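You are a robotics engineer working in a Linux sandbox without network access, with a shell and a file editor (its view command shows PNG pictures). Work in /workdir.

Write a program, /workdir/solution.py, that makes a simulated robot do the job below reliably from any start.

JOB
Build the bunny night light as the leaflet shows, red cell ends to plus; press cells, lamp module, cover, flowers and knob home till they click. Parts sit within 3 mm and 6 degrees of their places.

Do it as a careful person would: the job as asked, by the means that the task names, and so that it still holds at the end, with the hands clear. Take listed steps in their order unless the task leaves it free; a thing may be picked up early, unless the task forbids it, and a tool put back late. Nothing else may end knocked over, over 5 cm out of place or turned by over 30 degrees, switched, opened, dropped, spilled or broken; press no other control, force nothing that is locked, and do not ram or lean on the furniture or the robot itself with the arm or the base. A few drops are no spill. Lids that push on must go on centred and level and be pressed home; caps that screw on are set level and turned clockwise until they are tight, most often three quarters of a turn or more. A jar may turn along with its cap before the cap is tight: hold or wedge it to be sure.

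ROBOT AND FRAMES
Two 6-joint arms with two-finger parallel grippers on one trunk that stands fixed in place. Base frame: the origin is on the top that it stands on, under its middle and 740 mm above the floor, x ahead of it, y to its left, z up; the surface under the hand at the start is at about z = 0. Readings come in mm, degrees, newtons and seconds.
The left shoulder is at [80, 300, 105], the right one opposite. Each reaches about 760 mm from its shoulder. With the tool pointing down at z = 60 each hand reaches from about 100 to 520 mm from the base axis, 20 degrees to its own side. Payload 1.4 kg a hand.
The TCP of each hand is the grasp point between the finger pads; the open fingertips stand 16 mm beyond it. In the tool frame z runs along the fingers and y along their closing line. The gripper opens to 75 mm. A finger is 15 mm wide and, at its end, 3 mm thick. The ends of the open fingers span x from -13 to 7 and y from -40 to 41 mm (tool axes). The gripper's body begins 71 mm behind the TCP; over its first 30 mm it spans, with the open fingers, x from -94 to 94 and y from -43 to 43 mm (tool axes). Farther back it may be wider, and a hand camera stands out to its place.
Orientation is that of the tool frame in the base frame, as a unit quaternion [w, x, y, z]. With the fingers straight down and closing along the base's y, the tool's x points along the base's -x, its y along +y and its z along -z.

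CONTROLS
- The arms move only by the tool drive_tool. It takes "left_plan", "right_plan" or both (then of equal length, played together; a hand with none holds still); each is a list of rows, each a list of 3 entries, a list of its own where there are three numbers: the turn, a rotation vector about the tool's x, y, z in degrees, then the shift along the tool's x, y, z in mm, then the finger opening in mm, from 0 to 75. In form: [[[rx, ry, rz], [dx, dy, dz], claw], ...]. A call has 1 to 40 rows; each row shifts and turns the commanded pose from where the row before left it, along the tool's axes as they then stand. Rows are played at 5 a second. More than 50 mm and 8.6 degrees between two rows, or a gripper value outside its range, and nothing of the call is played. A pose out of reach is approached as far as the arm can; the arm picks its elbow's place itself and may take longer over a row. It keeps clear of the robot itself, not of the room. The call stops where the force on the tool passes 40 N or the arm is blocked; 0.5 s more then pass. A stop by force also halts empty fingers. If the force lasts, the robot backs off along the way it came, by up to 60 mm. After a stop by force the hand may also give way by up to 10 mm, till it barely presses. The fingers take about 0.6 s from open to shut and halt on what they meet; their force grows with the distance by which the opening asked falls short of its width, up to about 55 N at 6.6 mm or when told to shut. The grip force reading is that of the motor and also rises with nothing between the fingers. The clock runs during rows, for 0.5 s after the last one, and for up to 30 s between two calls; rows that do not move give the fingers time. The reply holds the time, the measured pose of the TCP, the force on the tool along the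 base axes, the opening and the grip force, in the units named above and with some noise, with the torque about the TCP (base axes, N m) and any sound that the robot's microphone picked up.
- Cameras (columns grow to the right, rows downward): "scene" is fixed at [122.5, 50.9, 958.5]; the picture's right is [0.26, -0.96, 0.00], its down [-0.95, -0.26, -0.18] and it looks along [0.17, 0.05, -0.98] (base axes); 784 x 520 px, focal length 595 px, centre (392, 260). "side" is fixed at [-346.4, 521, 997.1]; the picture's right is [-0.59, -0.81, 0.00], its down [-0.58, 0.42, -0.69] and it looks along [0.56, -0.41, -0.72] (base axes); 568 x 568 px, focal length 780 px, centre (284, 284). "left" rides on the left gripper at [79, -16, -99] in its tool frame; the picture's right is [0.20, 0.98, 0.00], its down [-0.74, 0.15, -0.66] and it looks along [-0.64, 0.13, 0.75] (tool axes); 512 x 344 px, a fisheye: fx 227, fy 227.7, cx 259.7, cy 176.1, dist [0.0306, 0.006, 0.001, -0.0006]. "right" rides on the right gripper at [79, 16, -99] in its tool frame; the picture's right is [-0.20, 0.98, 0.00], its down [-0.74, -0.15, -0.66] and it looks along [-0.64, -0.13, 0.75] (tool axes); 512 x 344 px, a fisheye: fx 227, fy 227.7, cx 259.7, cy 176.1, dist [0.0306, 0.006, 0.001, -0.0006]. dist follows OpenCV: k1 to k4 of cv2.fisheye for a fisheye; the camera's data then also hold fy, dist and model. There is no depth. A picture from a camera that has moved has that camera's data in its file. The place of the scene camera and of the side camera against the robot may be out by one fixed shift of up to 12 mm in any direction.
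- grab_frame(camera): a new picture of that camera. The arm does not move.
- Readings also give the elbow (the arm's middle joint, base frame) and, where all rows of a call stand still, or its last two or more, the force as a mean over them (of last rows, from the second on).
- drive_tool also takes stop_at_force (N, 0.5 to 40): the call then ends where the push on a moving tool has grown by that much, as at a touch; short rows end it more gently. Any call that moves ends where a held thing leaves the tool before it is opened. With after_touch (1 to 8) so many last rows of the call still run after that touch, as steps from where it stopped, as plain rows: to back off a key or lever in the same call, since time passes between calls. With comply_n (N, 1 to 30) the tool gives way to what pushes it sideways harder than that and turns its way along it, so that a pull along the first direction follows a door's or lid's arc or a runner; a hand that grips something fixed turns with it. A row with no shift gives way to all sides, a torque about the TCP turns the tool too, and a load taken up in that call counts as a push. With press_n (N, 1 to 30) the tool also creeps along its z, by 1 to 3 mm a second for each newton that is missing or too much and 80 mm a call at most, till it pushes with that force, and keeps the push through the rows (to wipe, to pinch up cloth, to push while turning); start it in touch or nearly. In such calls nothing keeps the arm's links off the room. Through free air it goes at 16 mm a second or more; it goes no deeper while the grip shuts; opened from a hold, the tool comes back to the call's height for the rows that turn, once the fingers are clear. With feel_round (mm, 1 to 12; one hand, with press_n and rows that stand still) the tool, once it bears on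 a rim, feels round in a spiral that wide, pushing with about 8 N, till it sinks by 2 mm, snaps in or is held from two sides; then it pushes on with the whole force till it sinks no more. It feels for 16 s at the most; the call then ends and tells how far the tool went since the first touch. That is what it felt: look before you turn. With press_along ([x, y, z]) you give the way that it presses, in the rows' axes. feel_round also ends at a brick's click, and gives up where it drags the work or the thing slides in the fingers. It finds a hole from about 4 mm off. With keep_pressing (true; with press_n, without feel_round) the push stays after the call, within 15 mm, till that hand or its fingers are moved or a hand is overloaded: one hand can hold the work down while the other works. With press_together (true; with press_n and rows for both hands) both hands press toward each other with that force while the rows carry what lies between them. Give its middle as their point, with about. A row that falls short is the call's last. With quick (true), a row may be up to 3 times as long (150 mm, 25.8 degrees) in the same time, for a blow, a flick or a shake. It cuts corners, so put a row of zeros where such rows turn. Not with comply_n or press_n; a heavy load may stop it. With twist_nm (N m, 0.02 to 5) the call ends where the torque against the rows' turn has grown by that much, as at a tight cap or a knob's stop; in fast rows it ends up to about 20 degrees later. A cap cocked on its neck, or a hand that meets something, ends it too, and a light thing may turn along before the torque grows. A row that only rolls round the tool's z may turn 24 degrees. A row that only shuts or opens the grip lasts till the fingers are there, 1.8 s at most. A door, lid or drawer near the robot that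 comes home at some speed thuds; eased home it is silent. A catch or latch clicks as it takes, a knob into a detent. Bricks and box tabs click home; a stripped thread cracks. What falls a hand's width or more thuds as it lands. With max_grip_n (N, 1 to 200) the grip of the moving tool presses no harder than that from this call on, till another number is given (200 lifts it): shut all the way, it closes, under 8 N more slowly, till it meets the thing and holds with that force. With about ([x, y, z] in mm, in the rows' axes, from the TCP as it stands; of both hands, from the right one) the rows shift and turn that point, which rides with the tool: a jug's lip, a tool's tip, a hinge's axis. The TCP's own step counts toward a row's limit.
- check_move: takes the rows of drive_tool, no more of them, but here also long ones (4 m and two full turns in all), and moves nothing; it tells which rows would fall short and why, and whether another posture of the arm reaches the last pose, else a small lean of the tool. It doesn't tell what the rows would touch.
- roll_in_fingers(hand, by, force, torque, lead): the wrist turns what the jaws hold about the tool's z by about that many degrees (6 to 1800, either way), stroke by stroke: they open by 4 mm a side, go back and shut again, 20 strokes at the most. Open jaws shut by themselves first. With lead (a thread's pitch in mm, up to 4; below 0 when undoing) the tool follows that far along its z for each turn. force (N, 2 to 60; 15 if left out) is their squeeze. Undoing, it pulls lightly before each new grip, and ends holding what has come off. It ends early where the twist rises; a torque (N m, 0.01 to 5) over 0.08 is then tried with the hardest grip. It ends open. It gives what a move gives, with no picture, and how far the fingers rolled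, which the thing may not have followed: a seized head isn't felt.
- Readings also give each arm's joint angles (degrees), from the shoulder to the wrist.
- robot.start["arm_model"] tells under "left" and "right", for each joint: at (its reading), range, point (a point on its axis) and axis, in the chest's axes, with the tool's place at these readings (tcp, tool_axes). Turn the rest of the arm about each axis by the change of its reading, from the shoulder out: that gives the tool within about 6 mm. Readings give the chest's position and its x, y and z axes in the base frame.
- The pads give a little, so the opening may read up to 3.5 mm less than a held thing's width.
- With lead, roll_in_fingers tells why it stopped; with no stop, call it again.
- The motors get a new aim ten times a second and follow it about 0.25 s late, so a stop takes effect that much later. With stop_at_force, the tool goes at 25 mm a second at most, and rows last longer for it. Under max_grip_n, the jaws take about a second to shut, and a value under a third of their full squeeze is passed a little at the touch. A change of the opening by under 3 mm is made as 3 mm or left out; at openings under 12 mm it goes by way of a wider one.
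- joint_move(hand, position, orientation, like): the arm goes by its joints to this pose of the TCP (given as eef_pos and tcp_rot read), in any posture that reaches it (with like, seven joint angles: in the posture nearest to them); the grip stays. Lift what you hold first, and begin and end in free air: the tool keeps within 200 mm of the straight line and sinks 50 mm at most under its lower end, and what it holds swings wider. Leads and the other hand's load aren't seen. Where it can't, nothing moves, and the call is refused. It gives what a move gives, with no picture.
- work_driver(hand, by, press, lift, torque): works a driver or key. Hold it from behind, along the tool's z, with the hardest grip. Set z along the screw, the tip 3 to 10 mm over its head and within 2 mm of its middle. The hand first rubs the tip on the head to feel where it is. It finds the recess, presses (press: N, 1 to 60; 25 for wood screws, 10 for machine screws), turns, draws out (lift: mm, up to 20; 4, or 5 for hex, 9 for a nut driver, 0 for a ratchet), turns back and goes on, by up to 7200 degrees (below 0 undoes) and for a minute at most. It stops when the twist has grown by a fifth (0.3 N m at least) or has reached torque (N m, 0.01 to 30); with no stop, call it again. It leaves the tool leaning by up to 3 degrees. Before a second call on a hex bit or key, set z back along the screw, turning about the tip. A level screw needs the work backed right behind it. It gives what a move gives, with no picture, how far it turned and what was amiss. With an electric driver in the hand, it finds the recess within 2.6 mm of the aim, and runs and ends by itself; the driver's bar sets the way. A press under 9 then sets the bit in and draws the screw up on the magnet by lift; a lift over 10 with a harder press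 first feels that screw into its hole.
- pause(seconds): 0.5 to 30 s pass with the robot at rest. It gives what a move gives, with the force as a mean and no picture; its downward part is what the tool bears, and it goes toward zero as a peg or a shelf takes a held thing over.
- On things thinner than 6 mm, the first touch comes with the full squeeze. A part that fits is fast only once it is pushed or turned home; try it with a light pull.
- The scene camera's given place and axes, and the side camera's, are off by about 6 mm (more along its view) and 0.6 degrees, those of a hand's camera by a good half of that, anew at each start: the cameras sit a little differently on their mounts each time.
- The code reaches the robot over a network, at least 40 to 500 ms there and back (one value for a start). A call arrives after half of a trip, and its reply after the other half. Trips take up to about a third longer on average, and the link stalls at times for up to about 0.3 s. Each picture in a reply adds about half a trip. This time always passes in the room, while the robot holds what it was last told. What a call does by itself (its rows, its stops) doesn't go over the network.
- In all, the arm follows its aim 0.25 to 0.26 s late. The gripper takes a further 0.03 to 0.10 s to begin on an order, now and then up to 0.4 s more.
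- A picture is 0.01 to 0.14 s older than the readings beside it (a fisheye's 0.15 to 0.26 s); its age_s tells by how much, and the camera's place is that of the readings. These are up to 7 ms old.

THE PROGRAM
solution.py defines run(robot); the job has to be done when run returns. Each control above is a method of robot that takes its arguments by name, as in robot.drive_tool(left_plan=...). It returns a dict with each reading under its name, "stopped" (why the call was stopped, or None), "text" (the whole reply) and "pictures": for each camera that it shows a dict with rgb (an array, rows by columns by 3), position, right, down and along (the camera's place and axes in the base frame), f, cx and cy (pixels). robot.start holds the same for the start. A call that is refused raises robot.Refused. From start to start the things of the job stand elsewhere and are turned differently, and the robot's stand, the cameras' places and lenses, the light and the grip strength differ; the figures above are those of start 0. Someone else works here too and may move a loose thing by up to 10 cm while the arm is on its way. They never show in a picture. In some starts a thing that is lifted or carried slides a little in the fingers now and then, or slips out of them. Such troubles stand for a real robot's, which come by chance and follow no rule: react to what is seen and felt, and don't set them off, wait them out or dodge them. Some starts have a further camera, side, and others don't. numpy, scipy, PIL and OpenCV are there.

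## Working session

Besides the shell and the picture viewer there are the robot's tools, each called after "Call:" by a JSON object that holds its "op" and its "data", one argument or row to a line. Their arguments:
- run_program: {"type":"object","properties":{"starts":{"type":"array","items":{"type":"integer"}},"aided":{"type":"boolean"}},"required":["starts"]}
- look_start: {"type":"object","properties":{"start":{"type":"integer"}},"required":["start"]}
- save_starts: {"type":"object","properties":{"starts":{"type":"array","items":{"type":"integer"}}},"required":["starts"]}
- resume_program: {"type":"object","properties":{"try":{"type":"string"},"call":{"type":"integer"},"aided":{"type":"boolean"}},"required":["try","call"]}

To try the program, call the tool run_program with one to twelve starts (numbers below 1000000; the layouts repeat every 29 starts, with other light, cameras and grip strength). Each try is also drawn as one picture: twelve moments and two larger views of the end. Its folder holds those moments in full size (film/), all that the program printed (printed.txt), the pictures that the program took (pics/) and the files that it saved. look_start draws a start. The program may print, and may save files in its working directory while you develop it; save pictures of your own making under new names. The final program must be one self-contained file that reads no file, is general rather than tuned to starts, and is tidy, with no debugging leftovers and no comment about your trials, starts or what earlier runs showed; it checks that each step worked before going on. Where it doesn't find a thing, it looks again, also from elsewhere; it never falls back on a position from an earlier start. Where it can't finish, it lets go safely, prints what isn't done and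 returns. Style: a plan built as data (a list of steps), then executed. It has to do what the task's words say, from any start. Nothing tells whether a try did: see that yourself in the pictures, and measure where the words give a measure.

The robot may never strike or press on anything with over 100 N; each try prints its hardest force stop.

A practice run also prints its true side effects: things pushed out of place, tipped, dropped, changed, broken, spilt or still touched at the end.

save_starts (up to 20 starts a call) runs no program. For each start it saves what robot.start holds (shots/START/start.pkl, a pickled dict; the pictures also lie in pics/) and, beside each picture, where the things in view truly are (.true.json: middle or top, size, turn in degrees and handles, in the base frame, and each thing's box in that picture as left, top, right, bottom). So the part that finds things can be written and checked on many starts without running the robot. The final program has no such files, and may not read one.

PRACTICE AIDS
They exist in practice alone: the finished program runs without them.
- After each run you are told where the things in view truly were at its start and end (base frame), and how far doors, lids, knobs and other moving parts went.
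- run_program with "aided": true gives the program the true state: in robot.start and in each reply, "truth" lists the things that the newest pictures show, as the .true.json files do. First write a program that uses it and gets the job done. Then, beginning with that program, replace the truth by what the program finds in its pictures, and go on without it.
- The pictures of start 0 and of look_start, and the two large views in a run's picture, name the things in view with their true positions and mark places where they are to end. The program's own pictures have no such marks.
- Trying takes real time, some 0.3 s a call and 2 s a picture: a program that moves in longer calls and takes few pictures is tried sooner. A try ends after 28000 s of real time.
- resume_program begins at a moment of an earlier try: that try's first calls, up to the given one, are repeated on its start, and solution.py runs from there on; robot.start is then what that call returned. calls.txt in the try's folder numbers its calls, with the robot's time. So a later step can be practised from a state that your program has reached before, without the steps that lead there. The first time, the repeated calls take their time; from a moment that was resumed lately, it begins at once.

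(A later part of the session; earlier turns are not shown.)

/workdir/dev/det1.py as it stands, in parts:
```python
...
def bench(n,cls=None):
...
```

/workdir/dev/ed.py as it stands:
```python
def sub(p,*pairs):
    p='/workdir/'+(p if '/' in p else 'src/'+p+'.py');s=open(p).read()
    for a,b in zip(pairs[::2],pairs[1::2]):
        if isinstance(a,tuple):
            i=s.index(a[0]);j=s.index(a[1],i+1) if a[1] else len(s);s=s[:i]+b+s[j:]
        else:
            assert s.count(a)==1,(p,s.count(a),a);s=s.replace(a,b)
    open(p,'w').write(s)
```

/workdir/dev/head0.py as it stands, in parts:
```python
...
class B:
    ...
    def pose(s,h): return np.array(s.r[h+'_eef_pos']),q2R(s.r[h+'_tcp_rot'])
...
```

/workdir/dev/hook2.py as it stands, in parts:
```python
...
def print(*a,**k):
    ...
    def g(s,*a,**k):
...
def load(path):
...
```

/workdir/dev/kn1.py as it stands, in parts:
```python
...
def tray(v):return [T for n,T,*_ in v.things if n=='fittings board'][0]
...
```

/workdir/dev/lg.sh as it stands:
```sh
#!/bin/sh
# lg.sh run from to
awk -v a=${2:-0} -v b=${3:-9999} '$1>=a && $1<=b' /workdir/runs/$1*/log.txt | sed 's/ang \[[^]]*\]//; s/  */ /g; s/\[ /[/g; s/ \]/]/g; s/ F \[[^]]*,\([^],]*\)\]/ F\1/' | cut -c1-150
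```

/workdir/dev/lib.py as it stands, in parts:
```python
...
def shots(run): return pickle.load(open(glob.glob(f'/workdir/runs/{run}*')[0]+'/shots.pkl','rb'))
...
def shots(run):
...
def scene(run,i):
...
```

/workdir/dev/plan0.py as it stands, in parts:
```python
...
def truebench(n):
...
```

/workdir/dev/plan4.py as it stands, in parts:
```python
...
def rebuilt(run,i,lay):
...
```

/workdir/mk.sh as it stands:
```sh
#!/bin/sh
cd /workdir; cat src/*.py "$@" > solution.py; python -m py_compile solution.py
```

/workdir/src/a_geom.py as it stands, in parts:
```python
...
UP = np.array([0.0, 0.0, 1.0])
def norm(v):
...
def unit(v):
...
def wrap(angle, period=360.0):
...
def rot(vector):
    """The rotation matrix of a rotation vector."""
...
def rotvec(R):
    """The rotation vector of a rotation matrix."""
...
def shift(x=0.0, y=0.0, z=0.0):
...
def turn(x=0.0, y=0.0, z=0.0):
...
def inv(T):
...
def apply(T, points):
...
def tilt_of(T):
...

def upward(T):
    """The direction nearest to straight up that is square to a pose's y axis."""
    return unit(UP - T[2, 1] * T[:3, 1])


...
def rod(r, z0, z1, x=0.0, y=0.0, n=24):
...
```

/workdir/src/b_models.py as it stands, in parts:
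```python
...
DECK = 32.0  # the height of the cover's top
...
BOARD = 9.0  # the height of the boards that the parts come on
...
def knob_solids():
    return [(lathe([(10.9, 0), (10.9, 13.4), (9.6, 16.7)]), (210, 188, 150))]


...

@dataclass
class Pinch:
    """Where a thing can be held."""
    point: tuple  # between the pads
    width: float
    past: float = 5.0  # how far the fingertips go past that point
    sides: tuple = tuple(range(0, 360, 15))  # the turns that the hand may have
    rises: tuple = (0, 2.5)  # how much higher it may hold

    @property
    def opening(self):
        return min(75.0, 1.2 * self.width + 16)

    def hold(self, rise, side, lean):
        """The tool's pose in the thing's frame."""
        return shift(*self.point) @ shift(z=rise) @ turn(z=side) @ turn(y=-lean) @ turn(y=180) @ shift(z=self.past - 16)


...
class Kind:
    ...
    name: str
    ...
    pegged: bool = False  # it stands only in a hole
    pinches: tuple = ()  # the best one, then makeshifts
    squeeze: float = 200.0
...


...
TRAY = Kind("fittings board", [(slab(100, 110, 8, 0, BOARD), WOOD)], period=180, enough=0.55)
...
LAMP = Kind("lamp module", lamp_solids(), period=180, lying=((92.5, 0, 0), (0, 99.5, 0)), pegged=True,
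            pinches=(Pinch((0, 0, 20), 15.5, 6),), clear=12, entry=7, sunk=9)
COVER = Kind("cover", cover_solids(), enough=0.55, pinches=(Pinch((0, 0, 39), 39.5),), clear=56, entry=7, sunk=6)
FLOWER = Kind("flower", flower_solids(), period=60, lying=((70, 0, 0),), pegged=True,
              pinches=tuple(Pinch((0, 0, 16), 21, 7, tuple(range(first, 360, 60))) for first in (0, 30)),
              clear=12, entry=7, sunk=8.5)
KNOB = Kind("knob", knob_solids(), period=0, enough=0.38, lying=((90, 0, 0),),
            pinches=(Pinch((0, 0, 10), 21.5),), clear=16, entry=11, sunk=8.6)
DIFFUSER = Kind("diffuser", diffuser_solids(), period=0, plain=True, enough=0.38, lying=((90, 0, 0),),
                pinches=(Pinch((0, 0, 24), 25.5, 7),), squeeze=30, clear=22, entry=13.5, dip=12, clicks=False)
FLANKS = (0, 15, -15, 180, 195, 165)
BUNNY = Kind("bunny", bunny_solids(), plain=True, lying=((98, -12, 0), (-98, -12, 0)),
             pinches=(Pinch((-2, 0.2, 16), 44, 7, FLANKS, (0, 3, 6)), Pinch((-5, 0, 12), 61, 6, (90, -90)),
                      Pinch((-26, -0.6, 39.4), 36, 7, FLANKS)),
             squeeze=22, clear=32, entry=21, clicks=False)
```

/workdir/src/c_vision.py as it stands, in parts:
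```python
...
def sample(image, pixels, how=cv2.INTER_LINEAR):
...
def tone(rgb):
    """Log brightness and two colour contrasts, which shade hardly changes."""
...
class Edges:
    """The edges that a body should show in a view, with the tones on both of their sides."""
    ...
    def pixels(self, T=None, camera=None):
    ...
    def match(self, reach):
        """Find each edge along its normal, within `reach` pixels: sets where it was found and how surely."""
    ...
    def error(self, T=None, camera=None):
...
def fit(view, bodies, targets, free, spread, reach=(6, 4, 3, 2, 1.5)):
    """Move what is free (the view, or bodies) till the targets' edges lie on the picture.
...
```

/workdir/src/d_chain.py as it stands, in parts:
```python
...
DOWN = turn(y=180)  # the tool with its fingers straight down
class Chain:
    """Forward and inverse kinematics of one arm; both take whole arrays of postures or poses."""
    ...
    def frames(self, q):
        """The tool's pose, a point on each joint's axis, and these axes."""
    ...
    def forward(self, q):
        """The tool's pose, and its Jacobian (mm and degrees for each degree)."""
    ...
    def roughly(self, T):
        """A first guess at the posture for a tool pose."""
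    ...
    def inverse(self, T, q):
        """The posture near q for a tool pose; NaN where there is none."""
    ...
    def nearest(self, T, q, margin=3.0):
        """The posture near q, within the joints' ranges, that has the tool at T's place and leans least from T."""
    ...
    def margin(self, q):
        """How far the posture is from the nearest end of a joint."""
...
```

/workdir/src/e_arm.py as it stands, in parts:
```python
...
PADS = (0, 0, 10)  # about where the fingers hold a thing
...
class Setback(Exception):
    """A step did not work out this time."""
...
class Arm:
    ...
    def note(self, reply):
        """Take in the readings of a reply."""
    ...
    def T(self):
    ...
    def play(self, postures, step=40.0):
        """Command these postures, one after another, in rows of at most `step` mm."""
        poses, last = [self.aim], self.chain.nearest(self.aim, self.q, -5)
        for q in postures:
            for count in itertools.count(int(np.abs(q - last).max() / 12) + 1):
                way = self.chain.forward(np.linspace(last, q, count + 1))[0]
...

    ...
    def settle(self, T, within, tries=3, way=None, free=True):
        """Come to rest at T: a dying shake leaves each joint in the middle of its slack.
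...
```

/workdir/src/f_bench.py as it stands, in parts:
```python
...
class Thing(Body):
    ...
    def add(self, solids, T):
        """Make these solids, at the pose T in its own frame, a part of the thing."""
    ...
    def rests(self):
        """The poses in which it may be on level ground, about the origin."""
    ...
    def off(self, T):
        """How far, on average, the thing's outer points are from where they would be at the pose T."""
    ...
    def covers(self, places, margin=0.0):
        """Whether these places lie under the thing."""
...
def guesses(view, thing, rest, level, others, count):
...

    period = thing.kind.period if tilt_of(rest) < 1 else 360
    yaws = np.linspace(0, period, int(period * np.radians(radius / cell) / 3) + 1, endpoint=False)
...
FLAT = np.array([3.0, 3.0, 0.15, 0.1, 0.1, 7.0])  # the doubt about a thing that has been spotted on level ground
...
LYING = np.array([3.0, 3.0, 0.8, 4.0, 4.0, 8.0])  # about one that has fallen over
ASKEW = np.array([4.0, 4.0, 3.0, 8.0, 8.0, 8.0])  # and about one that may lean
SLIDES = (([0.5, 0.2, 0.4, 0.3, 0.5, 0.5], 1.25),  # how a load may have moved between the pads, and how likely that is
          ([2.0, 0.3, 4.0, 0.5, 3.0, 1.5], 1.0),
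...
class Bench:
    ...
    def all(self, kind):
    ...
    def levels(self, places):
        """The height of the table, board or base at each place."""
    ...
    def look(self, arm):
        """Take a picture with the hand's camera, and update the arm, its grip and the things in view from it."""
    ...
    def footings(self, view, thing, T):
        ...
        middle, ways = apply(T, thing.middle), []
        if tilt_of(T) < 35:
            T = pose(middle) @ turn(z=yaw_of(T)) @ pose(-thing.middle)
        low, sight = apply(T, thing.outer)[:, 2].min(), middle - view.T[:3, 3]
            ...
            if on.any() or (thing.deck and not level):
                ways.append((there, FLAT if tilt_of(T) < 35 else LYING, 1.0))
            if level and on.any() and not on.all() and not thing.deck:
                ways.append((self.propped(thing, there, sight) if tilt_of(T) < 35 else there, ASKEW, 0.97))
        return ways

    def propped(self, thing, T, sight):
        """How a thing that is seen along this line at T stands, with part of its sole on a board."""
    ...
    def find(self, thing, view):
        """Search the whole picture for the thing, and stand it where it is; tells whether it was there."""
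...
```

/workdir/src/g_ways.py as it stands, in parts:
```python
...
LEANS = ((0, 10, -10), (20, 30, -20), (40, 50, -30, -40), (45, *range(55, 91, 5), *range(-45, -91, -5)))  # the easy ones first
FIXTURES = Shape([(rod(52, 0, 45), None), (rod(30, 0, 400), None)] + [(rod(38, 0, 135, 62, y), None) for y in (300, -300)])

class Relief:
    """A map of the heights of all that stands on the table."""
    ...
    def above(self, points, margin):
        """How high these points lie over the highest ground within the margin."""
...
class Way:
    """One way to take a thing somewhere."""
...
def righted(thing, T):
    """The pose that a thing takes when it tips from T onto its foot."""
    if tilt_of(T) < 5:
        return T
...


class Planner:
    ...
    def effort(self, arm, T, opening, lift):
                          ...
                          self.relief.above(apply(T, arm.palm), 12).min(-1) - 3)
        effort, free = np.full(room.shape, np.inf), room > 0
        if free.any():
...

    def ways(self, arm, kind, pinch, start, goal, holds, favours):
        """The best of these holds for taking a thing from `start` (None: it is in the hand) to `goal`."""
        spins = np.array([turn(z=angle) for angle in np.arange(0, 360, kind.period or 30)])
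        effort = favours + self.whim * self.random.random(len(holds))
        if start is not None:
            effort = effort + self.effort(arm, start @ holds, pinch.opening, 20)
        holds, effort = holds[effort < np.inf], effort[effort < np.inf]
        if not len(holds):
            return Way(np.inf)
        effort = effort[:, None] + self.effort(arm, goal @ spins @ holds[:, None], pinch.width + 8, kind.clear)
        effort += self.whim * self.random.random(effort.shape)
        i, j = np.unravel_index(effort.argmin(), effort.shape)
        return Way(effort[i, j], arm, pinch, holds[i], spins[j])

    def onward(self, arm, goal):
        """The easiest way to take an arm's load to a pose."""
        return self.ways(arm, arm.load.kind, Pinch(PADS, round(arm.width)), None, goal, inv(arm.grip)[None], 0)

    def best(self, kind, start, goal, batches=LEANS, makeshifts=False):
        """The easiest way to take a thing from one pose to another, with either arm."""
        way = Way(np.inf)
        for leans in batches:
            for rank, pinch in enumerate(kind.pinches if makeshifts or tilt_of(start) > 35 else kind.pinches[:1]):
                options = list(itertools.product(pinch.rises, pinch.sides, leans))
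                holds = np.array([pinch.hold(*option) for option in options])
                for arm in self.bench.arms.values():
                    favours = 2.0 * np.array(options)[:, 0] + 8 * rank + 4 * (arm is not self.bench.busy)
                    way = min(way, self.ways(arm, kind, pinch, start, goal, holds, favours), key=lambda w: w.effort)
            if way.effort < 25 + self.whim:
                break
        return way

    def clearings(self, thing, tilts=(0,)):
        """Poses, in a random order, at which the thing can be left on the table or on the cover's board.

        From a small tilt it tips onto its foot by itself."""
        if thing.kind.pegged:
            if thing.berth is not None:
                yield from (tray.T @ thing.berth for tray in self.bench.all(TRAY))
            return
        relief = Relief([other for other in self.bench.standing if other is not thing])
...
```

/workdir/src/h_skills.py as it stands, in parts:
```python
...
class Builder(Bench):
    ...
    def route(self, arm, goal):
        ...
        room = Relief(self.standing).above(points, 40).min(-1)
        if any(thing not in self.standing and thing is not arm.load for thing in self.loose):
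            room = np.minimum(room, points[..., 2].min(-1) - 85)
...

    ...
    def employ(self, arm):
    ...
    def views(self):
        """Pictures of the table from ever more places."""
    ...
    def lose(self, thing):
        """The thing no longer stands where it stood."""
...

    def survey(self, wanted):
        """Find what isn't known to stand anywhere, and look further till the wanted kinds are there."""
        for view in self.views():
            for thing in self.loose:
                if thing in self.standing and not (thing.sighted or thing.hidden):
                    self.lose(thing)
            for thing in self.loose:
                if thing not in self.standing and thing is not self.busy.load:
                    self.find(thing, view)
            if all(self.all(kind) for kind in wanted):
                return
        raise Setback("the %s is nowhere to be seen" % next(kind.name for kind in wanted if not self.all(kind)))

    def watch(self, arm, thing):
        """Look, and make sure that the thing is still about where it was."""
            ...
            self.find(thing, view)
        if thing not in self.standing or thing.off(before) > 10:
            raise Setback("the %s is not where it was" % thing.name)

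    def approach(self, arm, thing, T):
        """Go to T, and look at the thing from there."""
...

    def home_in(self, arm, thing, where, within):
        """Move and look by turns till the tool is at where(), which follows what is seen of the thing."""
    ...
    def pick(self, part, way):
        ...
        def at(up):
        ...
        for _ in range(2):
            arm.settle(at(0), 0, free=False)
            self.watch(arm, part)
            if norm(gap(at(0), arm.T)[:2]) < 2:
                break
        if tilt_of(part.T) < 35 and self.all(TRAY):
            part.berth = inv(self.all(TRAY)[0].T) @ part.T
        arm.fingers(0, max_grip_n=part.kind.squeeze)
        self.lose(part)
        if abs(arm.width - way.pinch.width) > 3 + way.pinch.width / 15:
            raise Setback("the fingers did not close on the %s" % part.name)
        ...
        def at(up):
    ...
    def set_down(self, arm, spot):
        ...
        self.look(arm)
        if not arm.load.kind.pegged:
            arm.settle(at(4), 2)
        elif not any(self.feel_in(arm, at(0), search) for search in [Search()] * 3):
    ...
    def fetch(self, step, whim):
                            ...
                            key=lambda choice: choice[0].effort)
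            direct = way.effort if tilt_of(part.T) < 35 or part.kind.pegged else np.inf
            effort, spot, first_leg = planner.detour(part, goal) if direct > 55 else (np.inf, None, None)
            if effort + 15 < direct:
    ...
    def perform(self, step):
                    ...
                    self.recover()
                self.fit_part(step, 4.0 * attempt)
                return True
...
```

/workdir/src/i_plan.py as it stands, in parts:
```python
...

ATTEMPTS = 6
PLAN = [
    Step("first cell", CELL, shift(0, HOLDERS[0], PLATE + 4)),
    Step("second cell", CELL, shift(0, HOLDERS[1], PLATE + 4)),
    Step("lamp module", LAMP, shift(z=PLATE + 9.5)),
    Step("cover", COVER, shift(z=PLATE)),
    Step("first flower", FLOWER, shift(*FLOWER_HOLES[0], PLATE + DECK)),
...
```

```bash
cd /workdir/dev && cat > /tmp/p.py <<'EOF'
from ed import sub
sub('d_chain',
 ("        q[..., 0] = np.degrees(", "        return q"), '''        bearing = np.degrees(np.arctan2(wrist[..., 1], wrist[..., 0]))
        heading = np.degrees(np.arctan2(-T[..., 0, 1] - T[..., 1, 0], T[..., 1, 1] - T[..., 0, 0]))
        q[..., 0], q[..., 5] = np.sign(self.axes[0, 2]) * bearing, np.sign(self.axes[5, 2]) * wrap(heading - bearing)
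''',
 "        return np.where(np.abs(error).max(-1, keepdims=True) < 0.1, q, np.nan)",
 "        return np.where(np.abs(T - now).max((-2, -1))[..., None] < 0.1, wrap(q), np.nan)")
sub('h_skills', "np.r_[10 * s, arm.q[1:]]", "np.r_[goal[0] / 5, arm.q[1:]]")
EOF
PYTHONPATH=. python /tmp/p.py; cat > t.py <<'EOF'
from plan4 import *
print({tuple(np.round([Chain(pickle.load(open(f'../shots/{n}/start.pkl','rb')),h).axes[k,2] for h in('left','right') for k in(0,5)])) for n in range(0,29,3)})
b,s=rebuilt('024_start79',10,21);r=np.random.default_rng(0)
for arm in b.arms.values():
    c=arm.chain;q=r.uniform(*(c.range+(4,-4)).T,(60000,6));T=c.forward(q)[0];k=(T[:,2,3]>5)&(T[:,2,3]<200)&(T[:,0,3]>100)&(T[:,2,2]<.1)&(np.abs(q[:,0])<100)&(q[:,2]>35);q,T=q[k],T[k]
    w=c.frames(q)[1][:,3];k=((w-c.points[0])[:,:2]*np.c_[np.cos(np.radians(q[:,0])),-np.sin(np.radians(q[:,0]))]).sum(1)>40;q,T=q[k],T[k]
    s=c.inverse(T,c.roughly(T));ok=c.margin(s)>3.9;same=np.abs(s-q).max(1)<1;lean=np.degrees(np.arccos(-T[:,2,2]))
    print([(a,int(m.sum()),ok[m].mean().round(3),same[m].mean().round(3)) for a in(0,20,40,60,80) for m in[(lean>a)&(lean<a+20)]])
EOF
python t.py; time python plan0.py $(seq 0 28)
```

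```text
{(np.float64(-1.0), np.float64(1.0), np.float64(1.0), np.float64(-1.0))}
[(0, 140, np.float64(1.0), np.float64(1.0)), (20, 422, np.float64(1.0), np.float64(1.0)), (40, 747, np.float64(1.0), np.float64(1.0)), (60, 1317, np.float64(0.997), np.float64(0.997)), (80, 1049, np.float64(0.942), np.float64(0.942))]
[(0, 72, np.float64(1.0), np.float64(1.0)), (20, 191, np.float64(1.0), np.float64(1.0)), (40, 373, np.float64(1.0), np.float64(0.997)), (60, 631, np.float64(0.998), np.float64(0.998)), (80, 501, np.float64(0.972), np.float64(0.972))]
 0 ceR ceR laR coL flR flR flR knR diR buL  3s
 1 ceR ceR laR coL flR24(-20;83,69) flR flR knR diR buL  3s
 2 ceR ceR laR coL flR flR flR knR diR buL  3s
 3 ceR ceR laR coL flR flR flR knR diR buL  3s
 4 ceL ceR laR coL flL31(-30;65,130) flR24(-20;87,70) flR knR diR buL  3s
 5 ceR ceR laR coL flR flR flR knR diR buL  3s
 6 ceL ceL laL coL flL flL flR knR diR buL  3s
 7 ceR ceR laR coL flR flR flR knR diR buL  2s
 8 ceL ceL laR coL flL flR flR knR diR buL  3s
 9 ceR ceR laR coL flR flR flR knR diR buL  3s
10 ceR24(10;108,55) ceR laR coL flR flR flR knR diR buL  3s
11 ceL ceL laR coL flL flR flR knR diR [l10]buL  4s
12 ceR ceR laR coL flR flR flR knR diR buL  2s
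13 ceR ceR laR coL flR flR flR knR diR buL  2s
14 ceR ceR laR coL flR flR flR knR diR buL24(10;130,108)  3s
15 ceR23(-10;110,56) ceR laR coL flR24(-20;83,68) flR flR knR diR buL  3s
16 ceL ceL laR coL flR26(-20;82,62) flR flR knR diR buL  3s
17 ceR ceR laR coL flR flR flR knR diR buL  3s
18 ceR ceR laR coL flR flR flR knR diR buL  3s
19 ceL ceL laR coL flL flR flR knR diR buL  3s
20 ceL ceL laL coL flL flR24(-20;90,72) flR knR diR buL  3s
21 ceL ceL laL coL flL flL30(-30;73,129) flR26(-20;84,63) knR diL30(20;64,124) buL  4s
22 ceR ceR laR coL flR flR flR knR diR buL  3s
23 ceR ceR laR coL flR flR flR knR diR buL  3s
24 ceL ceR laR coL flR flR flR knR diR buL  3s
25 ceR ceR laR coL flR flR flR knR diR buL  3s
26 ceR ceR laR coL flR flR flR knR diR buL  2s
27 ceR ceR laR coL flR flR flR knR diR buR  2s
28 ceL ceL laR coL flL flR flR knR diR buL  3s
real	1m34.023s
user	2m34.863s
sys	0m1.218s
```

```bash
cd /workdir/dev && cat > t.py <<'EOF'
from lib import *
for i in(9,12):
    v,th,s=scene('024_start45',i);d=[t for t in th if t.kind is DIFFUSER][0];e=Edges(v,d,th,3);e.match(1.5);p=e.pixels()
    a,b=[sample(v.rgb,p+k*e.normal) for k in(-1.5,1.5)]
    for k in range(0,len(p),9):print(i,a[k].round(),b[k].round(),tone(a[k]),tone(b[k]),'due',e.tones[0,k],e.tones[1,k],e.dusk[:,k,0],round(e.weight[k],3),round(e.error()[k],1))
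EOF
python t.py
```

```text
9 [127. 109.  56.] [99. 78. 37.] [7.65 0.26 0.95] [7.4  0.36 0.87] due [8.13 0.1  0.86] [8.15 0.27 0.48] [1.6 1.6] 0.22 0.1
9 [92. 73. 32.] [121. 103.  50.] [7.34 0.34 0.9 ] [7.6  0.27 0.99] due [8.15 0.27 0.48] [8.13 0.1  0.86] [0.  1.6] 0.0 2.3
9 [152. 133.  81.] [87. 65. 26.] [7.86 0.24 0.8 ] [7.26 0.41 0.91] due [8.13 0.1  0.86] [8.15 0.27 0.48] [1.6 1.6] 0.26 0.1
9 [92. 71. 33.] [151. 132.  82.] [7.34 0.36 0.85] [7.87 0.25 0.76] due [8.15 0.27 0.48] [8.13 0.1  0.86] [0.  1.6] 0.218 -1.9
9 [102.  91.  46.] [76. 61. 27.] [7.49 0.19 0.88] [7.22 0.3  0.8 ] due [8.13 0.1  0.86] [8.15 0.27 0.48] [1.6 0. ] 0.0 2.2
9 [135. 117.  62.] [93. 75. 34.] [7.72 0.24 0.94] [7.36 0.32 0.89] due [8.13 0.1  0.86] [8.15 0.27 0.48] [1.6 0. ] 0.037 2.0
9 [134. 123.  83.] [112.  94.  62.] [7.8  0.16 0.63] [7.59 0.28 0.58] due [8.13 0.1  0.86] [8.15 0.27 0.48] [1.6 0. ] 0.039 0.0
12 [146. 126.  70.] [152. 130.  95.] [7.8  0.25 0.92] [7.9  0.28 0.52] due [8.13 0.1  0.86] [8.15 0.27 0.48] [1.6 0. ] 0.304 -1.0
12 [155. 131.  76.] [103.  81.  39.] [7.85 0.3  0.87] [7.43 0.36 0.89] due [8.13 0.1  0.86] [8.15 0.27 0.48] [1.6 0. ] 0.165 1.5
12 [90. 76. 40.] [145. 133.  83.] [7.38 0.25 0.75] [7.86 0.17 0.75] due [8.15 0.27 0.48] [8.13 0.1  0.86] [0.  1.6] 0.018 -0.4
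12 [165. 143.  89.] [143. 125.  91.] [7.95 0.26 0.79] [7.86 0.24 0.51] due [8.13 0.1  0.86] [8.15 0.27 0.48] [1.6 0. ] 0.303 0.9
12 [94. 74. 36.] [164. 143.  93.] [7.36 0.37 0.83] [7.96 0.25 0.73] due [8.15 0.27 0.48] [8.13 0.1  0.86] [0.  1.6] 0.01 0.4
12 [95. 75. 34.] [137. 124.  76.] [7.36 0.35 0.89] [7.79 0.17 0.78] due [8.15 0.27 0.48] [8.13 0.1  0.86] [0.  1.6] 0.0 2.0
12 [136. 126.  76.] [108.  88.  48.] [7.8  0.14 0.79] [7.51 0.32 0.79] due [8.13 0.1  0.86] [8.15 0.27 0.48] [1.6 0. ] 0.001 -0.5
12 [89. 73. 42.] [119. 109.  66.] [7.37 0.29 0.66] [7.67 0.15 0.73] due [8.15 0.27 0.48] [8.13 0.1  0.86] [0.  1.6] 0.164 -1.9
```

```bash
cd /workdir/dev && cat > t.py <<'EOF'
from lib import *
o={}
for run in('024_start45','024_start79','024_start43','024_start38','022_start79','021_start50'):
  for i,s in enumerate(shots(run)['views']):
    if s['cam'] not in s['arms']:continue
    a=s['arms'][s['cam']]
    if a['load']:continue
    if not any(n in('diffuser','bunny','knob','lamp module','flower') and norm(T[:3,3]-a['T'][:3,3])<45 for n,T,*_ in s['things']):continue
    v,th,s=scene(run,i)
    for d in th:
      if d.kind.pinches and norm(d.T[:3,3]-a['T'][:3,3])<45:
        fit(v,th,[d],[d],np.diag([1,1,.3,.3,.3,1.])**2,(2,1.5,1.5));o.setdefault(d.name,[]).append(round(d.seen*100))
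print(o)
EOF
python t.py; cat > /tmp/p.py <<'EOF'
from ed import sub
sub('c_vision',
 "(depth[1:, keep, None] < 150)", "(depth[0, keep, None, None] < 175)",
 ("        dues = [due", "        step, want"), '''        dues = [due + np.clip(seen - due, -self.dusk, 0) for seen, due in zip((before, after), self.tones[:, :, None])]
''',
 "self.dusk[:, every]", "self.dusk[every]")
sub('e_arm',
 "            q = self.chain.roughly(T) if near is None else near\n", "            q = np.where(np.isnan(q), self.chain.roughly(T), q) if near is None else near\n")
EOF
PYTHONPATH=. python /tmp/p.py; python t.py; cat hld.py
```

```text
{'diffuser': [22, 18, 87, 66, 72, 71, 49, 73, 82, 54, 82, 97, 62], 'bunny': [78, 85, 84, 65, 65, 82, 82, 68], 'lamp module': [80, 75], 'flower': [80, 80, 73, 75], 'knob': [77, 79]}
{'diffuser': [90, 94, 85, 82, 90, 85, 97, 91, 79, 72, 81, 97, 95], 'bunny': [82, 85, 83, 72, 78, 82, 87, 69], 'lamp module': [80, 75], 'flower': [80, 80, 73, 75], 'knob': [77, 79]}
from lib import *
for run in sys.argv[1:]:
    R={}
    for i,s in enumerate(shots(run)['views']):
        a=s['arms'].get(s['cam'])
        if not a or not a['load']:continue
        v,th,s=scene(run,i);b=th[-1];ax=np.kron(np.eye(2),a['T'][:3,:3]);L=lever(b.T[:3,:3]@-np.array(b.kind.pinch,float))@ax
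        fit(v,[b],[b],[b],L@np.diag([1.5,1.5,.3,.2,.2,.5])**2@L.T,(3,2,1.5,1.5))
        R.setdefault((s['cam'],b.name),[]).append(np.r_[(apply(b.T,b.kind.pinch)-apply(b.prior,b.kind.pinch))@a['T'][:3,:3],b.seen])
    for k,r in R.items():print(run,k,len(r),np.median(r,0),np.std(r,0))
```

```bash
cd /workdir && dev/lg.sh 022_start40 0 16 | grep -i "lamp\|fitt.*TRUE" | cut -c1-130; dev/lg.sh 022_start79 0 16 | grep -i "lamp module" | cut -c1-130;  dev/lg.sh 024_start43 0 16 | grep -i "cover \[" | cut -c1-130; python - <<'EOF'
import json
t=json.load(open('/workdir/shots/0/pics/000_scene.true.json'));t=t if isinstance(t,list) else t['things']
for x in t:
    if any(k in x['name'] for k in('lamp m','knob','flower')):print(x['name'],x['size'],x['foot_top_z'])
EOF
```

```text
 3 7.7 find fittings board [288.8 -129.8 6.] y86 t0 TRUE [285 -116 6] y-94 t0 seen 1.00
 3 7.7 find lamp module [225.3 -165.4 25.] y86 t0 TRUE [222 -152 25] y-94 t0 seen 0.89
 3 7.7 PICK right effort 0 tool [0. -0. -1.] lamp module [225. -165.2 25.] y86 t0 TRUE [222 -152 25] y-94 t0
 5 27.8 look#1 r j [-0.4 -0.7 0.6] fitt100 base87 cell85 cell85 lamp98 flow92 flow81 diff92 knob97 
 5 27.8 >> lamp module: the lamp module is not where it was
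 7 31.4 PICK right effort 5 tool [0. -0. -1.] lamp module [222.4 -154.2 25.] y86 t0 TRUE [222 -152 25] y-94 t0
 9 35.9 look#2 r j [0.1 0.6 0.6] fitt99 cell94 cell90 lamp97 flow89 flow85 flow82 diff96 knob86 
 11 39.7 look#3 r j [-0.2 -0.1 -0.3] fitt100 cell81 cell79 lamp87 flow82 flow88 diff90 knob94 
 3 7.9 find lamp module [331. -86.2 25.] y99 t0 TRUE [320 -100 25] y-83 t0 seen 0.84
 3 7.9 PICK left effort 8 tool [0. -0. -1.] lamp module [331.3 -86.2 25.] y99 t0 TRUE [320 -100 25] y-83 t0
 5 30.8 >> lamp module: the lamp module is not where it was
 7 35.3 PICK left effort 17 tool [0. -0. -1.] lamp module [327. -96.1 25.] y98 t0 TRUE [320 -100 25] y-83 t0
 3 7.6 find cover [395.9 265.7 32.] y-80 t0 TRUE [390 276 32] y-79 t0 seen 0.99
 3 7.6 PICK left effort 6 tool [0. -0. -1.] cover [395.8 266. 32.] y-80 t0 TRUE [390 276 32] y-79 t0
 7 28.7 PICK left effort 5 tool [0. -0. -1.] cover [389.9 275.8 32.] y-79 t0 TRUE [390 276 32] y-79 t0
lamp module [26.0, 19.0, 46.0] [2.0, 48.0]
wooden dimmer knob [22.0, 22.0, 17.0] [9.0, 26.0]
pink flower peg [22.0, 22.0, 26.0] [3.0, 29.0]
pink flower peg [22.0, 22.0, 26.0] [3.0, 29.0]
pink flower peg [22.0, 22.0, 26.0] [3.0, 29.0]
```

```bash
cd /workdir/dev && cat > /tmp/p.py <<'EOF'
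from ed import sub
sub('a_geom',
 "def upward(T):", '''def fallen(T):
    return tilt_of(T) > 35


def upward(T):''')
sub('b_models',
 "  # how much higher it may hold", "  # by how much the fingers may stay short",
 "shift(*self.point) @ shift(z=rise) @ turn(z=side) @ turn(y=-lean) @ turn(y=180) @ shift(z=self.past - 16)",
 "shift(*self.point) @ turn(z=side) @ turn(y=180 - lean) @ shift(z=self.past - rise - 16)",
 "lying=((70, 0, 0),), pegged=True,\n              pinches=tuple(Pinch((0, 0, 16), 21, 7, tuple(range(first, 360, 60))) for first in (0, 30)),",
 "lying=((67, 0, 0), (180, 0, 0)), pegged=True,\n              pinches=(*(Pinch((0, 0, 16), 21, 7, tuple(range(first, 360, 60))) for first in (0, 30)), Pinch((0, 0, 1), 11)),",
 'enough=0.38, lying=((90, 0, 0),),\n            pinches=(Pinch((0, 0, 10)', 'enough=0.38, lying=((90, 0, 0), (180, 0, 0)),\n            pinches=(Pinch((0, 0, 10)',
 "(9.6, 16.7)]), (210, 188, 150))]", "(9.6, 16.7)]), (210, 188, 150)), (rod(3.5, -0.05, 0, n=12), (90, 70, 45))]")
sub('f_bench',
 "period = thing.kind.period if tilt_of(rest) < 1 else 360", "period = thing.kind.period if abs(rest[2, 2]) > 0.99 else 360",
 "  # and about one that may lean\n", "  # about one that may lean\nPERCHED = np.array([5.0, 5.0, 8.0, 11.0, 11.0, 8.0])  # and about one that has come down on the night light's parts\n",
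 "        if tilt_of(T) < 35:\n", "        if not fallen(T):\n",
 "FLAT if tilt_of(T) < 35 else LYING", "LYING if fallen(T) else FLAT",
 "(self.propped(thing, there, sight) if tilt_of(T) < 35 else there, ASKEW, 0.97))\n",
 "(there if fallen(T) else self.propped(thing, there, sight), ASKEW, 0.97))\n            if level > BOARD and on.any():\n                ways.append((pose(sight / sight[2] * 10) @ there, PERCHED, 0.93))\n")
sub('g_ways',
 ("LEANS = ", "FIXTURES"), "LEANS = ((0, 10, -10), (20, 30, -20), (40, 50, -30, -40), (45, 55, 60, -45, -50, -60))  # the easy ones first\nTIPS = [turn(x=tilt) for tilt in (18, -18, 24, -24)]  # from these, a thing tips onto its foot by itself\n",
 '''    """The pose that a thing takes when it tips from T onto its foot."""
    if tilt_of(T) < 5:''', '''    """The pose that a thing takes when it is let go at T."""
    if tilt_of(T) < 5 or fallen(T):''',
 ("    def ways(", None), '''    def ways(self, arm, kind, pinch, start, goal, holds, favours):
        """The best of these holds for taking a thing from `start` to `goal`; either may be left open."""
        spins = np.array([turn(z=angle) for angle in np.arange(0, 360, kind.period or 30)])
        effort = favours + self.whim * self.random.random(len(holds))
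        if start is not None:
            effort = effort + self.effort(arm, start @ holds, pinch.opening, 20)
        holds, effort = holds[effort < np.inf], effort[effort < np.inf, None]
        if not len(holds):
            return Way(np.inf)
        if goal is not None:
            effort = effort + self.effort(arm, goal @ spins @ holds[:, None], pinch.width + 8, kind.clear)
        effort += self.whim * self.random.random(effort.shape)
        i, j = np.unravel_index(effort.argmin(), effort.shape)
        return Way(effort[i, j], arm, pinch, holds[i], spins[j])

    def onward(self, arm, goal):
        """The easiest way to take an arm's load to a pose."""
        return self.ways(arm, arm.load.kind, Pinch(PADS, round(arm.width)), None, goal, inv(arm.grip)[None], 0)

    def best(self, kind, start, goal, batches=None, makeshifts=False):
        """The easiest way to take a thing from one pose to another, with either arm."""
        way = Way(np.inf)
        for leans in batches or ([range(-180, 180, 6)] if fallen(start) else LEANS):
            for pinch in (pinch for pinch in kind.pinches if makeshifts or not pinch.makeshift):
                options = list(itertools.product(pinch.rises, pinch.sides, leans))
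                holds = np.array([pinch.hold(*option) for option in options])
                for arm in self.bench.arms.values():
                    favours = 2.0 * np.array(options)[:, 0] + 8 * (pinch is not kind.pinches[0]) + 4 * (arm is not self.bench.busy)
                    way = min(way, self.ways(arm, kind, pinch, start, goal, holds, favours), key=lambda w: w.effort)
            if way.effort < 25 + self.whim:
                break
        return way

    def clearings(self, thing, tilts):
        """Up to 150 poses, each with one of these tilts, at which the thing can be left on the table or on a board."""
        relief, count = Relief([other for other in self.bench.standing if other is not thing]), 0
        for _ in range(6000):
            T = shift(*self.random.uniform((170, -380), (440, 380))) @ turn(z=self.random.uniform(0, 360))
            level, tilt = float(self.bench.levels(T[:3, 3])), tilts[self.random.integers(len(tilts))]
            tilted = apply(tilt, thing.outer)
            under = apply(shift(z=level) @ T, np.linspace(0, np.vstack([thing.outer, tilted]) * (1, 1, 0), 6))
            if (level <= BOARD and relief.above(under, 15).min() > -1.5 and relief.above(under, 0).max() < 1.5
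                    and not any(tray.covers(under).any() for tray in self.bench.all(TRAY))):  # it is full of holes
                yield shift(z=level - tilted[:, 2].min()) @ T @ tilt
                count += 1
            if count == 150:
                return

    def lay_by(self, arm):
        """A spot on which the arm can leave its load, if there is one."""
        part = arm.load
        if part.kind.pegged:
            spots = [[tray.T @ part.berth for tray in self.bench.all(TRAY) if part.berth is not None]]
        else:
            spots = [self.clearings(part, tilts) for tilts in ([np.eye(4)], TIPS)]
        for spot in itertools.chain(*spots, *(self.clearings(part, [rest]) for rest in part.rests() if fallen(rest))):
            way = self.onward(arm, spot)
            if way.effort < np.inf:
                return spot @ way.spin
        return None

    def stopover(self, thing, tilts, goal, batches):
        """The whole effort of setting a thing down on its way to the goal, the spot for that, and the way there."""
        choices = []
        for spot in self.clearings(thing, tilts):
            onward = self.best(thing.kind, righted(thing, spot), goal, batches, makeshifts=goal is None)
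            if onward.effort < np.inf:
                way = self.best(thing.kind, thing.T, spot, makeshifts=True)
                if way.effort < np.inf:
                    far = norm(spot[:3, 3] - thing.T[:3, 3]) / 40
                    choices.append((way.effort + onward.effort + far + min(tilt_of(spot), 30), spot, way))
            if len(choices) >= 6:
                break
        return min(choices, key=lambda choice: choice[0], default=(np.inf, None, None))

    def detour(self, thing, goal):
        """A stopover on the thing's foot; or else, for a fallen thing, one where it lies more handily."""
        choice = (np.inf, None, None)
        if self.best(thing.kind, thing.T, None, makeshifts=True).effort == np.inf:
            return choice
        if not thing.kind.pegged:
            choice = self.stopover(thing, TIPS if fallen(thing.T) else [np.eye(4)], goal, LEANS[:2])
        sides = [rest for rest in thing.rests() if abs(rest[2, 2]) < 0.7]
        if choice[0] == np.inf and fallen(thing.T) and sides:
            choice = self.stopover(thing, sides, goal if thing.kind.pegged else None, [(30, 36, 42, 48, -30, -36, -42, -48)])
        return choice
''',
 "        effort, free = np.full(room.shape, np.inf), room > 0", "        effort, free = np.full(room.shape, np.inf), (room > 0) & (T[..., 2, 2] < -0.3)")
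sub('b_models',
 "  # by how much the fingers may stay short\n", "  # by how much the fingers may stay short\n    makeshift: bool = False  # it will do for carrying the thing, not for fitting it\n",
 "Pinch((0, 0, 1), 11))", "\n                       Pinch((0, 0, 1), 11, makeshift=True))",
 "(0, 30)), \n", "(0, 30)),\n",
 "61, 6, (90, -90))", "61, 6, (90, -90), makeshift=True)",
 "36, 7, FLANKS)", "36, 7, FLANKS, makeshift=True)",
 "# the best one, then makeshifts", "# the best one first",
 "@dataclass\nclass Pinch", "@dataclass(frozen=True)\nclass Pinch",
 "    def hold(self", "    @functools.lru_cache(maxsize=None)\n    def hold(self")
sub('h_skills',
 ("        for view in self.views():", "            if all(self.all"), '''        for view in self.views():
            doubted = [thing for thing in self.standing if not (thing.sighted or thing.hidden)]
            for thing in self.missing():
                if thing.astray:
                    self.find(thing, view)
            for thing in doubted:
                if not any(cover.covers(thing.T[:3, 3], 40) for cover in self.all(COVER) if thing is self.base):
                    self.lose(thing)
            for thing in self.missing():
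                if doubted or not thing.astray:
                    self.find(thing, view)
''',
 "    def survey(", '''    def missing(self):
        return [thing for thing in self.loose if thing not in self.standing and thing is not self.busy.load]

    def survey(''',
 "        if any(thing not in self.standing and thing is not arm.load for thing in self.loose):", "        if self.missing():",
 "thing.off(before) > 10", "thing.off(before) > 20",
 "            arm.settle(at(0), 0, free=False)\n            self.watch(arm, part)", "            arm.settle(at(0), 0, free=False)\n            self.look(arm)",
 "if tilt_of(part.T) < 35 and self.all(TRAY):", "if not part.astray and self.all(TRAY):",
 "        if not arm.load.kind.pegged:\n", "        if fallen(spot) or not arm.load.kind.pegged:\n",
 ("            direct = way.effort if", "            effort, spot"), "            direct = way.effort + 60 * (fallen(part.T) and not part.kind.pegged)\n",
 "                self.lose(part)\n                break", "                self.inspect(part)\n                break",
 "    def home_in(", '''    def inspect(self, thing):
        """Look at a thing from somewhere above it."""
        x, y = np.clip(thing.T[:2, 3] + self.random.uniform(-40, 40, 2), (210, -420), (380, 420))
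        arm = self.arms["left" if y > 0 else "right"]
        self.employ(arm)
        self.approach(arm, thing, shift(x, y, 130) @ turn(y=-10) @ DOWN)

    def home_in(''')
sub('i_plan', "ATTEMPTS = 6", "ATTEMPTS = 10")
sub('h_skills', "4.0 * attempt", "4.0 * min(attempt, 3)")
sub('e_arm', "        poses, last = [self.aim], self.chain.nearest(self.aim, self.q, -5)\n", "        poses, last = [self.aim], self.chain.nearest(self.aim, self.q, -5)\n        step = min(step, 22.0) if self.load else step\n")
EOF
PYTHONPATH=. python /tmp/p.py; grep -n "35" ../src/[e-i]*.py | grep tilt; cat > plan6.py <<'EOF'
from plan0 import *
r=np.random.default_rng(int(sys.argv[1]))
for k in(2,4,7,8,9):
  out=[];t0=time.time()
  for trial in range(int(sys.argv[2])):
    b,t=truebench(int(r.integers(29)))
    for st in PLAN[:k]:p=b.all(st.kind)[0];b.standing.remove(p);b.base.add(p.solids,st.seat)
    if k>3:b.base.deck+=DECK
    st=PLAN[k];part=b.all(st.kind)[0];goal=b.base.T@st.seat;rests=list(part.rests())[1:]
    while 1:
        T=next(Planner(b,r,0).clearings(part,rests))
        if norm(T[:2,3]-b.base.T[:2,3])<220:break
    part.T=T;s=f'{tilt_of(T):.0f}:'
    for leg in range(5):
        P=Planner(b,r,0);way=P.best(st.kind,part.T,goal);direct=way.effort+60*(fallen(part.T) and not part.kind.pegged)
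        e,spot,w=P.detour(part,goal) if direct>55 else (np.inf,0,0)
        if e+15<direct:s+=f'[{w.effort:.0f}>{tilt_of(spot):.0f}]';part.T=righted(part,spot@w.spin)
        elif direct<np.inf:s+=f'{way.effort:.0f}';break
        else:s+=f'FAIL{np.int_(T[:2,3])}{T[:2,2]}';break
    out.append(s)
  print(st.name,' '.join(out),f'{time.time()-t0:.0f}s',flush=True)
EOF
export OMP_NUM_THREADS=1 OPENBLAS_NUM_THREADS=1; (timeout 560 python plan6.py 0 5 > o1 2>&1 & timeout 560 python plan6.py 1 5 > o2 2>&1; wait); cat o1 o2
```

```text
lamp module 92:[9>92]54 92:68 92:[9>92]54 92:[59>92]53 100:FAIL[181 -79][ 0.65 -0.75] 20s
first flower 67:46 180:FAIL[227 133][0. 0.] 180:FAIL[190  23][0. 0.] 180:FAIL[388  83][ 0. -0.] 67:46 126s
knob 90:[45>24]0 180:[55>90][40>18]4 180:FAIL[172 -40][0. 0.] 90:[45>18]0 90:[45>18]0 133s
diffuser 90:[52>24]4 90:[39>24]0 90:[46>24]0 90:[41>18]4 90:[41>18]4 79s
bunny 99:[55>18]13 99:[55>18]6 99:[29>99][51>24]4 99:[19>99][49>18]14 99:[53>18]8 72s
lamp module 92:[27>92]56 100:FAIL[412 143][-0.22 -0.96] 92:[19>92]53 100:55 100:[7>100]59 28s
first flower 67:45 180:FAIL[278 203][ 0. -0.] 180:FAIL[209 -74][ 0. -0.] 180:FAIL[416  22][0. 0.] 67:46 137s
knob 90:[40>18]4 90:[25>90][40>18]4 180:[64>90][42>18]4 180:FAIL[426 -38][0. 0.] 180:FAIL[435  61][-0. -0.] 223s
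diffuser 90:[37>24]4 90:[36>18]0 90:[33>24]0 90:[62>24]5 90:[51>24]4 60s
bunny 99:[53>18]4 99:[65>18]4 99:[48>24]5 99:[65>18]7 99:[53>18]4 40s
```

```bash
cd /workdir/dev && cat > t.py <<'EOF'
from plan3 import *
for n in range(0,29,2):
    b,t=truebench(n)
    for st in PLAN[:2]:p=b.all(st.kind)[0];b.standing.remove(p);b.base.add(p.solids,st.seat)
    P=Planner(b,b.random,0);g=b.base.T@PLAN[2].seat;pin=LAMP.pinches[0];o=[]
    for side in(0,15,30,90):
        ok=[l for l in range(18,73,6) if min(P.effort(a,g@np.array([pin.hold(r,k*side+s,m*l) for r in(0,2.5) for s in(0,180) for m in(1,-1) for k in (1,-1)]),pin.width+8,12).min() for a in b.arms.values())<np.inf]
        o.append(max(ok,default=0))
    print(n,o,end='; ')
p=b.all(LAMP)[0];print()
for rest in list(p.rests())[1:]:
    for x in(300,380,440):
        T=shift(x,-330)@turn(z=180-np.degrees(np.arctan2(rest[1,2],rest[0,2])))@rest;p.T=T;b.standing=[p];P=Planner(b,b.random,0)
        print(tilt_of(T).round(),x,[(s,min([l for l in range(18,100,6) if P.effort(b.arms['right'],T@np.array([pin.hold(r,s+k,m*l) for r in(0,2.5) for k in(0,180) for m in(1,-1)]),pin.opening,20).min()<np.inf],default=None)) for s in(0,15,30,60,75,90)])
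EOF
python t.py
```

```text
0 [54, 54, 60, 60]; 2 [54, 54, 60, 60]; 4 [54, 54, 54, 60]; 6 [54, 54, 54, 60]; 8 [54, 54, 60, 60]; 10 [60, 60, 60, 54]; 12 [54, 54, 60, 60]; 14 [54, 54, 60, 60]; 16 [54, 54, 60, 60]; 18 [60, 60, 60, 60]; 20 [54, 54, 60, 60]; 22 [60, 60, 60, 60]; 24 [54, 54, 60, 60]; 26 [54, 54, 54, 60]; 28 [54, 54, 54, 60]; Traceback (most recent call last):
  File "/workdir/dev/t.py", line 14, in <module>
    print(tilt_of(T).round(),x,[(s,min([l for l in range(18,100,6) if P.effort(b.arms['right'],T@np.array([pin.hold(r,s+k,m*l) for r in(0,2.5) for k in(0,180) for m in(1,-1)]),pin.opening,20).min()<np.inf],default=None)) for s in(0,15,30,60,75,90)])
          ^^^^^^^^^^^^^^^^
AttributeError: 'float' object has no attribute 'round'
```

```bash
cd /workdir/dev && sed -i 's/tilt_of(T).round()/round(tilt_of(T))/; s/range(0,29,2)/(0,)/' t.py; python t.py
```

```text
0 [54, 54, 60, 60]; 
92 300 [(0, None), (15, None), (30, None), (60, None), (75, None), (90, 48)]
92 380 [(0, None), (15, None), (30, None), (60, None), (75, None), (90, 48)]
92 440 [(0, None), (15, None), (30, None), (60, None), (75, None), (90, 48)]
100 300 [(0, 54), (15, 96), (30, None), (60, None), (75, None), (90, None)]
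100 380 [(0, 54), (15, 96), (30, None), (60, None), (75, None), (90, None)]
100 440 [(0, 54), (15, 96), (30, None), (60, None), (75, None), (90, None)]
```

```bash
cd /workdir/dev && cat > /tmp/p.py <<'EOF'
from ed import sub
sub('g_ways',
 ("    if tilt_of(T) < 5 or fallen(T):", "class Planner"), '''    tilt = min((tilt_of(rest) - tilt_of(T) for rest in thing.rests()), key=abs)
    edge = min(apply(T, thing.outer), key=lambda point: point[2])
    return pose(edge, rot(unit(np.cross(UP, T[:3, 2])) * tilt)) @ pose(-edge) @ T


''',
 "TIPS = ", "SLANTS = (*range(30, 61, 3), *range(-30, -61, -3))  # with these, a thing can be held both lying and standing\nTIPS = ",
 "[range(-180, 180, 6)]", "[{*SLANTS, *range(-180, 180, 10)}]",
 '"""Up to 150 poses, each', '"""Poses in a random order, each',
 "relief, count = Relief([other for other in self.bench.standing if other is not thing]), 0\n        for _ in range(6000):", "relief = Relief([other for other in self.bench.standing if other is not thing])\n        for _ in range(int(25 * thing.radius) + 500):",
 "                count += 1\n            if count == 150:\n                return\n", "",
 ("        sides = [rest", None), '''        if choice[0] == np.inf and fallen(thing.T):
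            side = min(thing.rests(), key=lambda rest: -abs(rest[2, :3]) @ abs(thing.T[2, :3]) - rest[2, 1] * thing.T[2, 1] / 10)
            side = side if tilt_of(thing.T) < 135 else turn(x=105)
            choice = self.stopover(thing, [side], goal if thing.kind.pegged else None, [SLANTS])
        return choice
''')
sub('g_ways',
 ("            side = min(thing.rests()", "            choice = self.stopover(thing, [side]"), '''            side = max(thing.rests(), key=lambda rest: ((rest @ thing.kind.spins)[:, 2, :3] @ thing.T[2, :3]).max())
            side = side if tilt_of(side) < 135 else turn(x=105)  # from there, it topples onto its side
''',
 "        spins = np.array([turn(z=angle) for angle in np.arange(0, 360, kind.period or 30)])\n", "",
 "goal @ spins @", "goal @ kind.spins @", "holds[i], spins[j])", "holds[i], kind.spins[j])")
sub('b_models', "    clicks: bool = True\n", '''    clicks: bool = True

    @functools.cached_property
    def spins(self):
        """The turns that leave it as it was."""
        return np.array([turn(z=angle) for angle in np.arange(0, 360, self.period or 30)])
''')
EOF
PYTHONPATH=. python /tmp/p.py; sed -i 's/for k in(2,4,7,8,9)/for k in(2,4,7)/' plan6.py; export OMP_NUM_THREADS=1 OPENBLAS_NUM_THREADS=1; (timeout 560 python plan6.py 0 7 > o1 2>&1 & timeout 560 python plan6.py 1 7 > o2 2>&1; wait); cat o1 o2
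```

```text
lamp module 92:[9>92]53 92:[5>92]51 100:[2>100]52 100:[0>100]52 100:[4>100]55 92:63 100:[12>100]60 41s
first flower 180:[46>105]50 67:46 67:58 67:46 180:[46>105]51 180:[46>105]46 67:46 21s
lamp module 92:[27>92]55 100:[4>100]59 92:[9>92]52 92:[11>92]55 100:[5>100]53 92:[9>92]53 100:[1>100]52 40s
first flower 67:66 67:43 67:[15>67]42 180:[47>105]46 67:46 180:[46>105]49 180:[45>105]47 24s
knob 180:[48>105][38>24]0 90:[39>24]0 180:[48>105][37>24]4 90:[37>24]0 90:[38>24]0 90:[40>18]4 180:[48>105][36>24]0 317s
```

```bash
cd /workdir/dev && cat > /tmp/p.py <<'EOF'
from ed import sub
sub('g_ways',
 "        if not thing.kind.pegged:\n            choice", "        if not thing.kind.pegged and tilt_of(thing.T) < 135:\n            choice",
 "        for spot in self.clearings(thing, tilts):\n            onward", "        for spot in itertools.islice(self.clearings(thing, tilts), 400 if thing.kind.pegged else 120):\n            onward")
EOF
PYTHONPATH=. python /tmp/p.py; cat > e12.py <<'EOF'
DROP={'armed':False,'done':set()};DR=np.random.default_rng(int(time.time()))
_ins=Builder.insert
def _insert(b,arm,seat):
    if id(arm.load) not in DROP['done']:DROP['armed']=True;DROP['done'].add(id(arm.load))
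    return _ins(b,arm,seat)
Builder.insert=_insert
_drv=Arm.drive
def _drive(arm,poses,**o):
    if not DROP['armed'] or not arm.load:return _drv(arm,poses,**o)
    DROP['armed']=False;k=int(DR.integers(3,max(5,len(poses)-9)));poses=poses[:k+2]
    rows=[[rotvec(D).tolist(),D[:3,3].tolist(),0. if i<k else min(75,arm.width+14)] for i,D in enumerate(inv(a)@b for a,b in zip([arm.aim]+poses,poses))]
    arm.note(arm.robot.drive_tool(**{arm.side+'_plan':rows}));arm.aim=arm.read;n=arm.load.name;arm.load=None
    raise Setback('DROPPED '+n)
Arm.drive=_drive
EOF
cd ..; ./mk.sh dev/hook.py dev/hook2.py dev/e12.py
```

```text
(no output)
```

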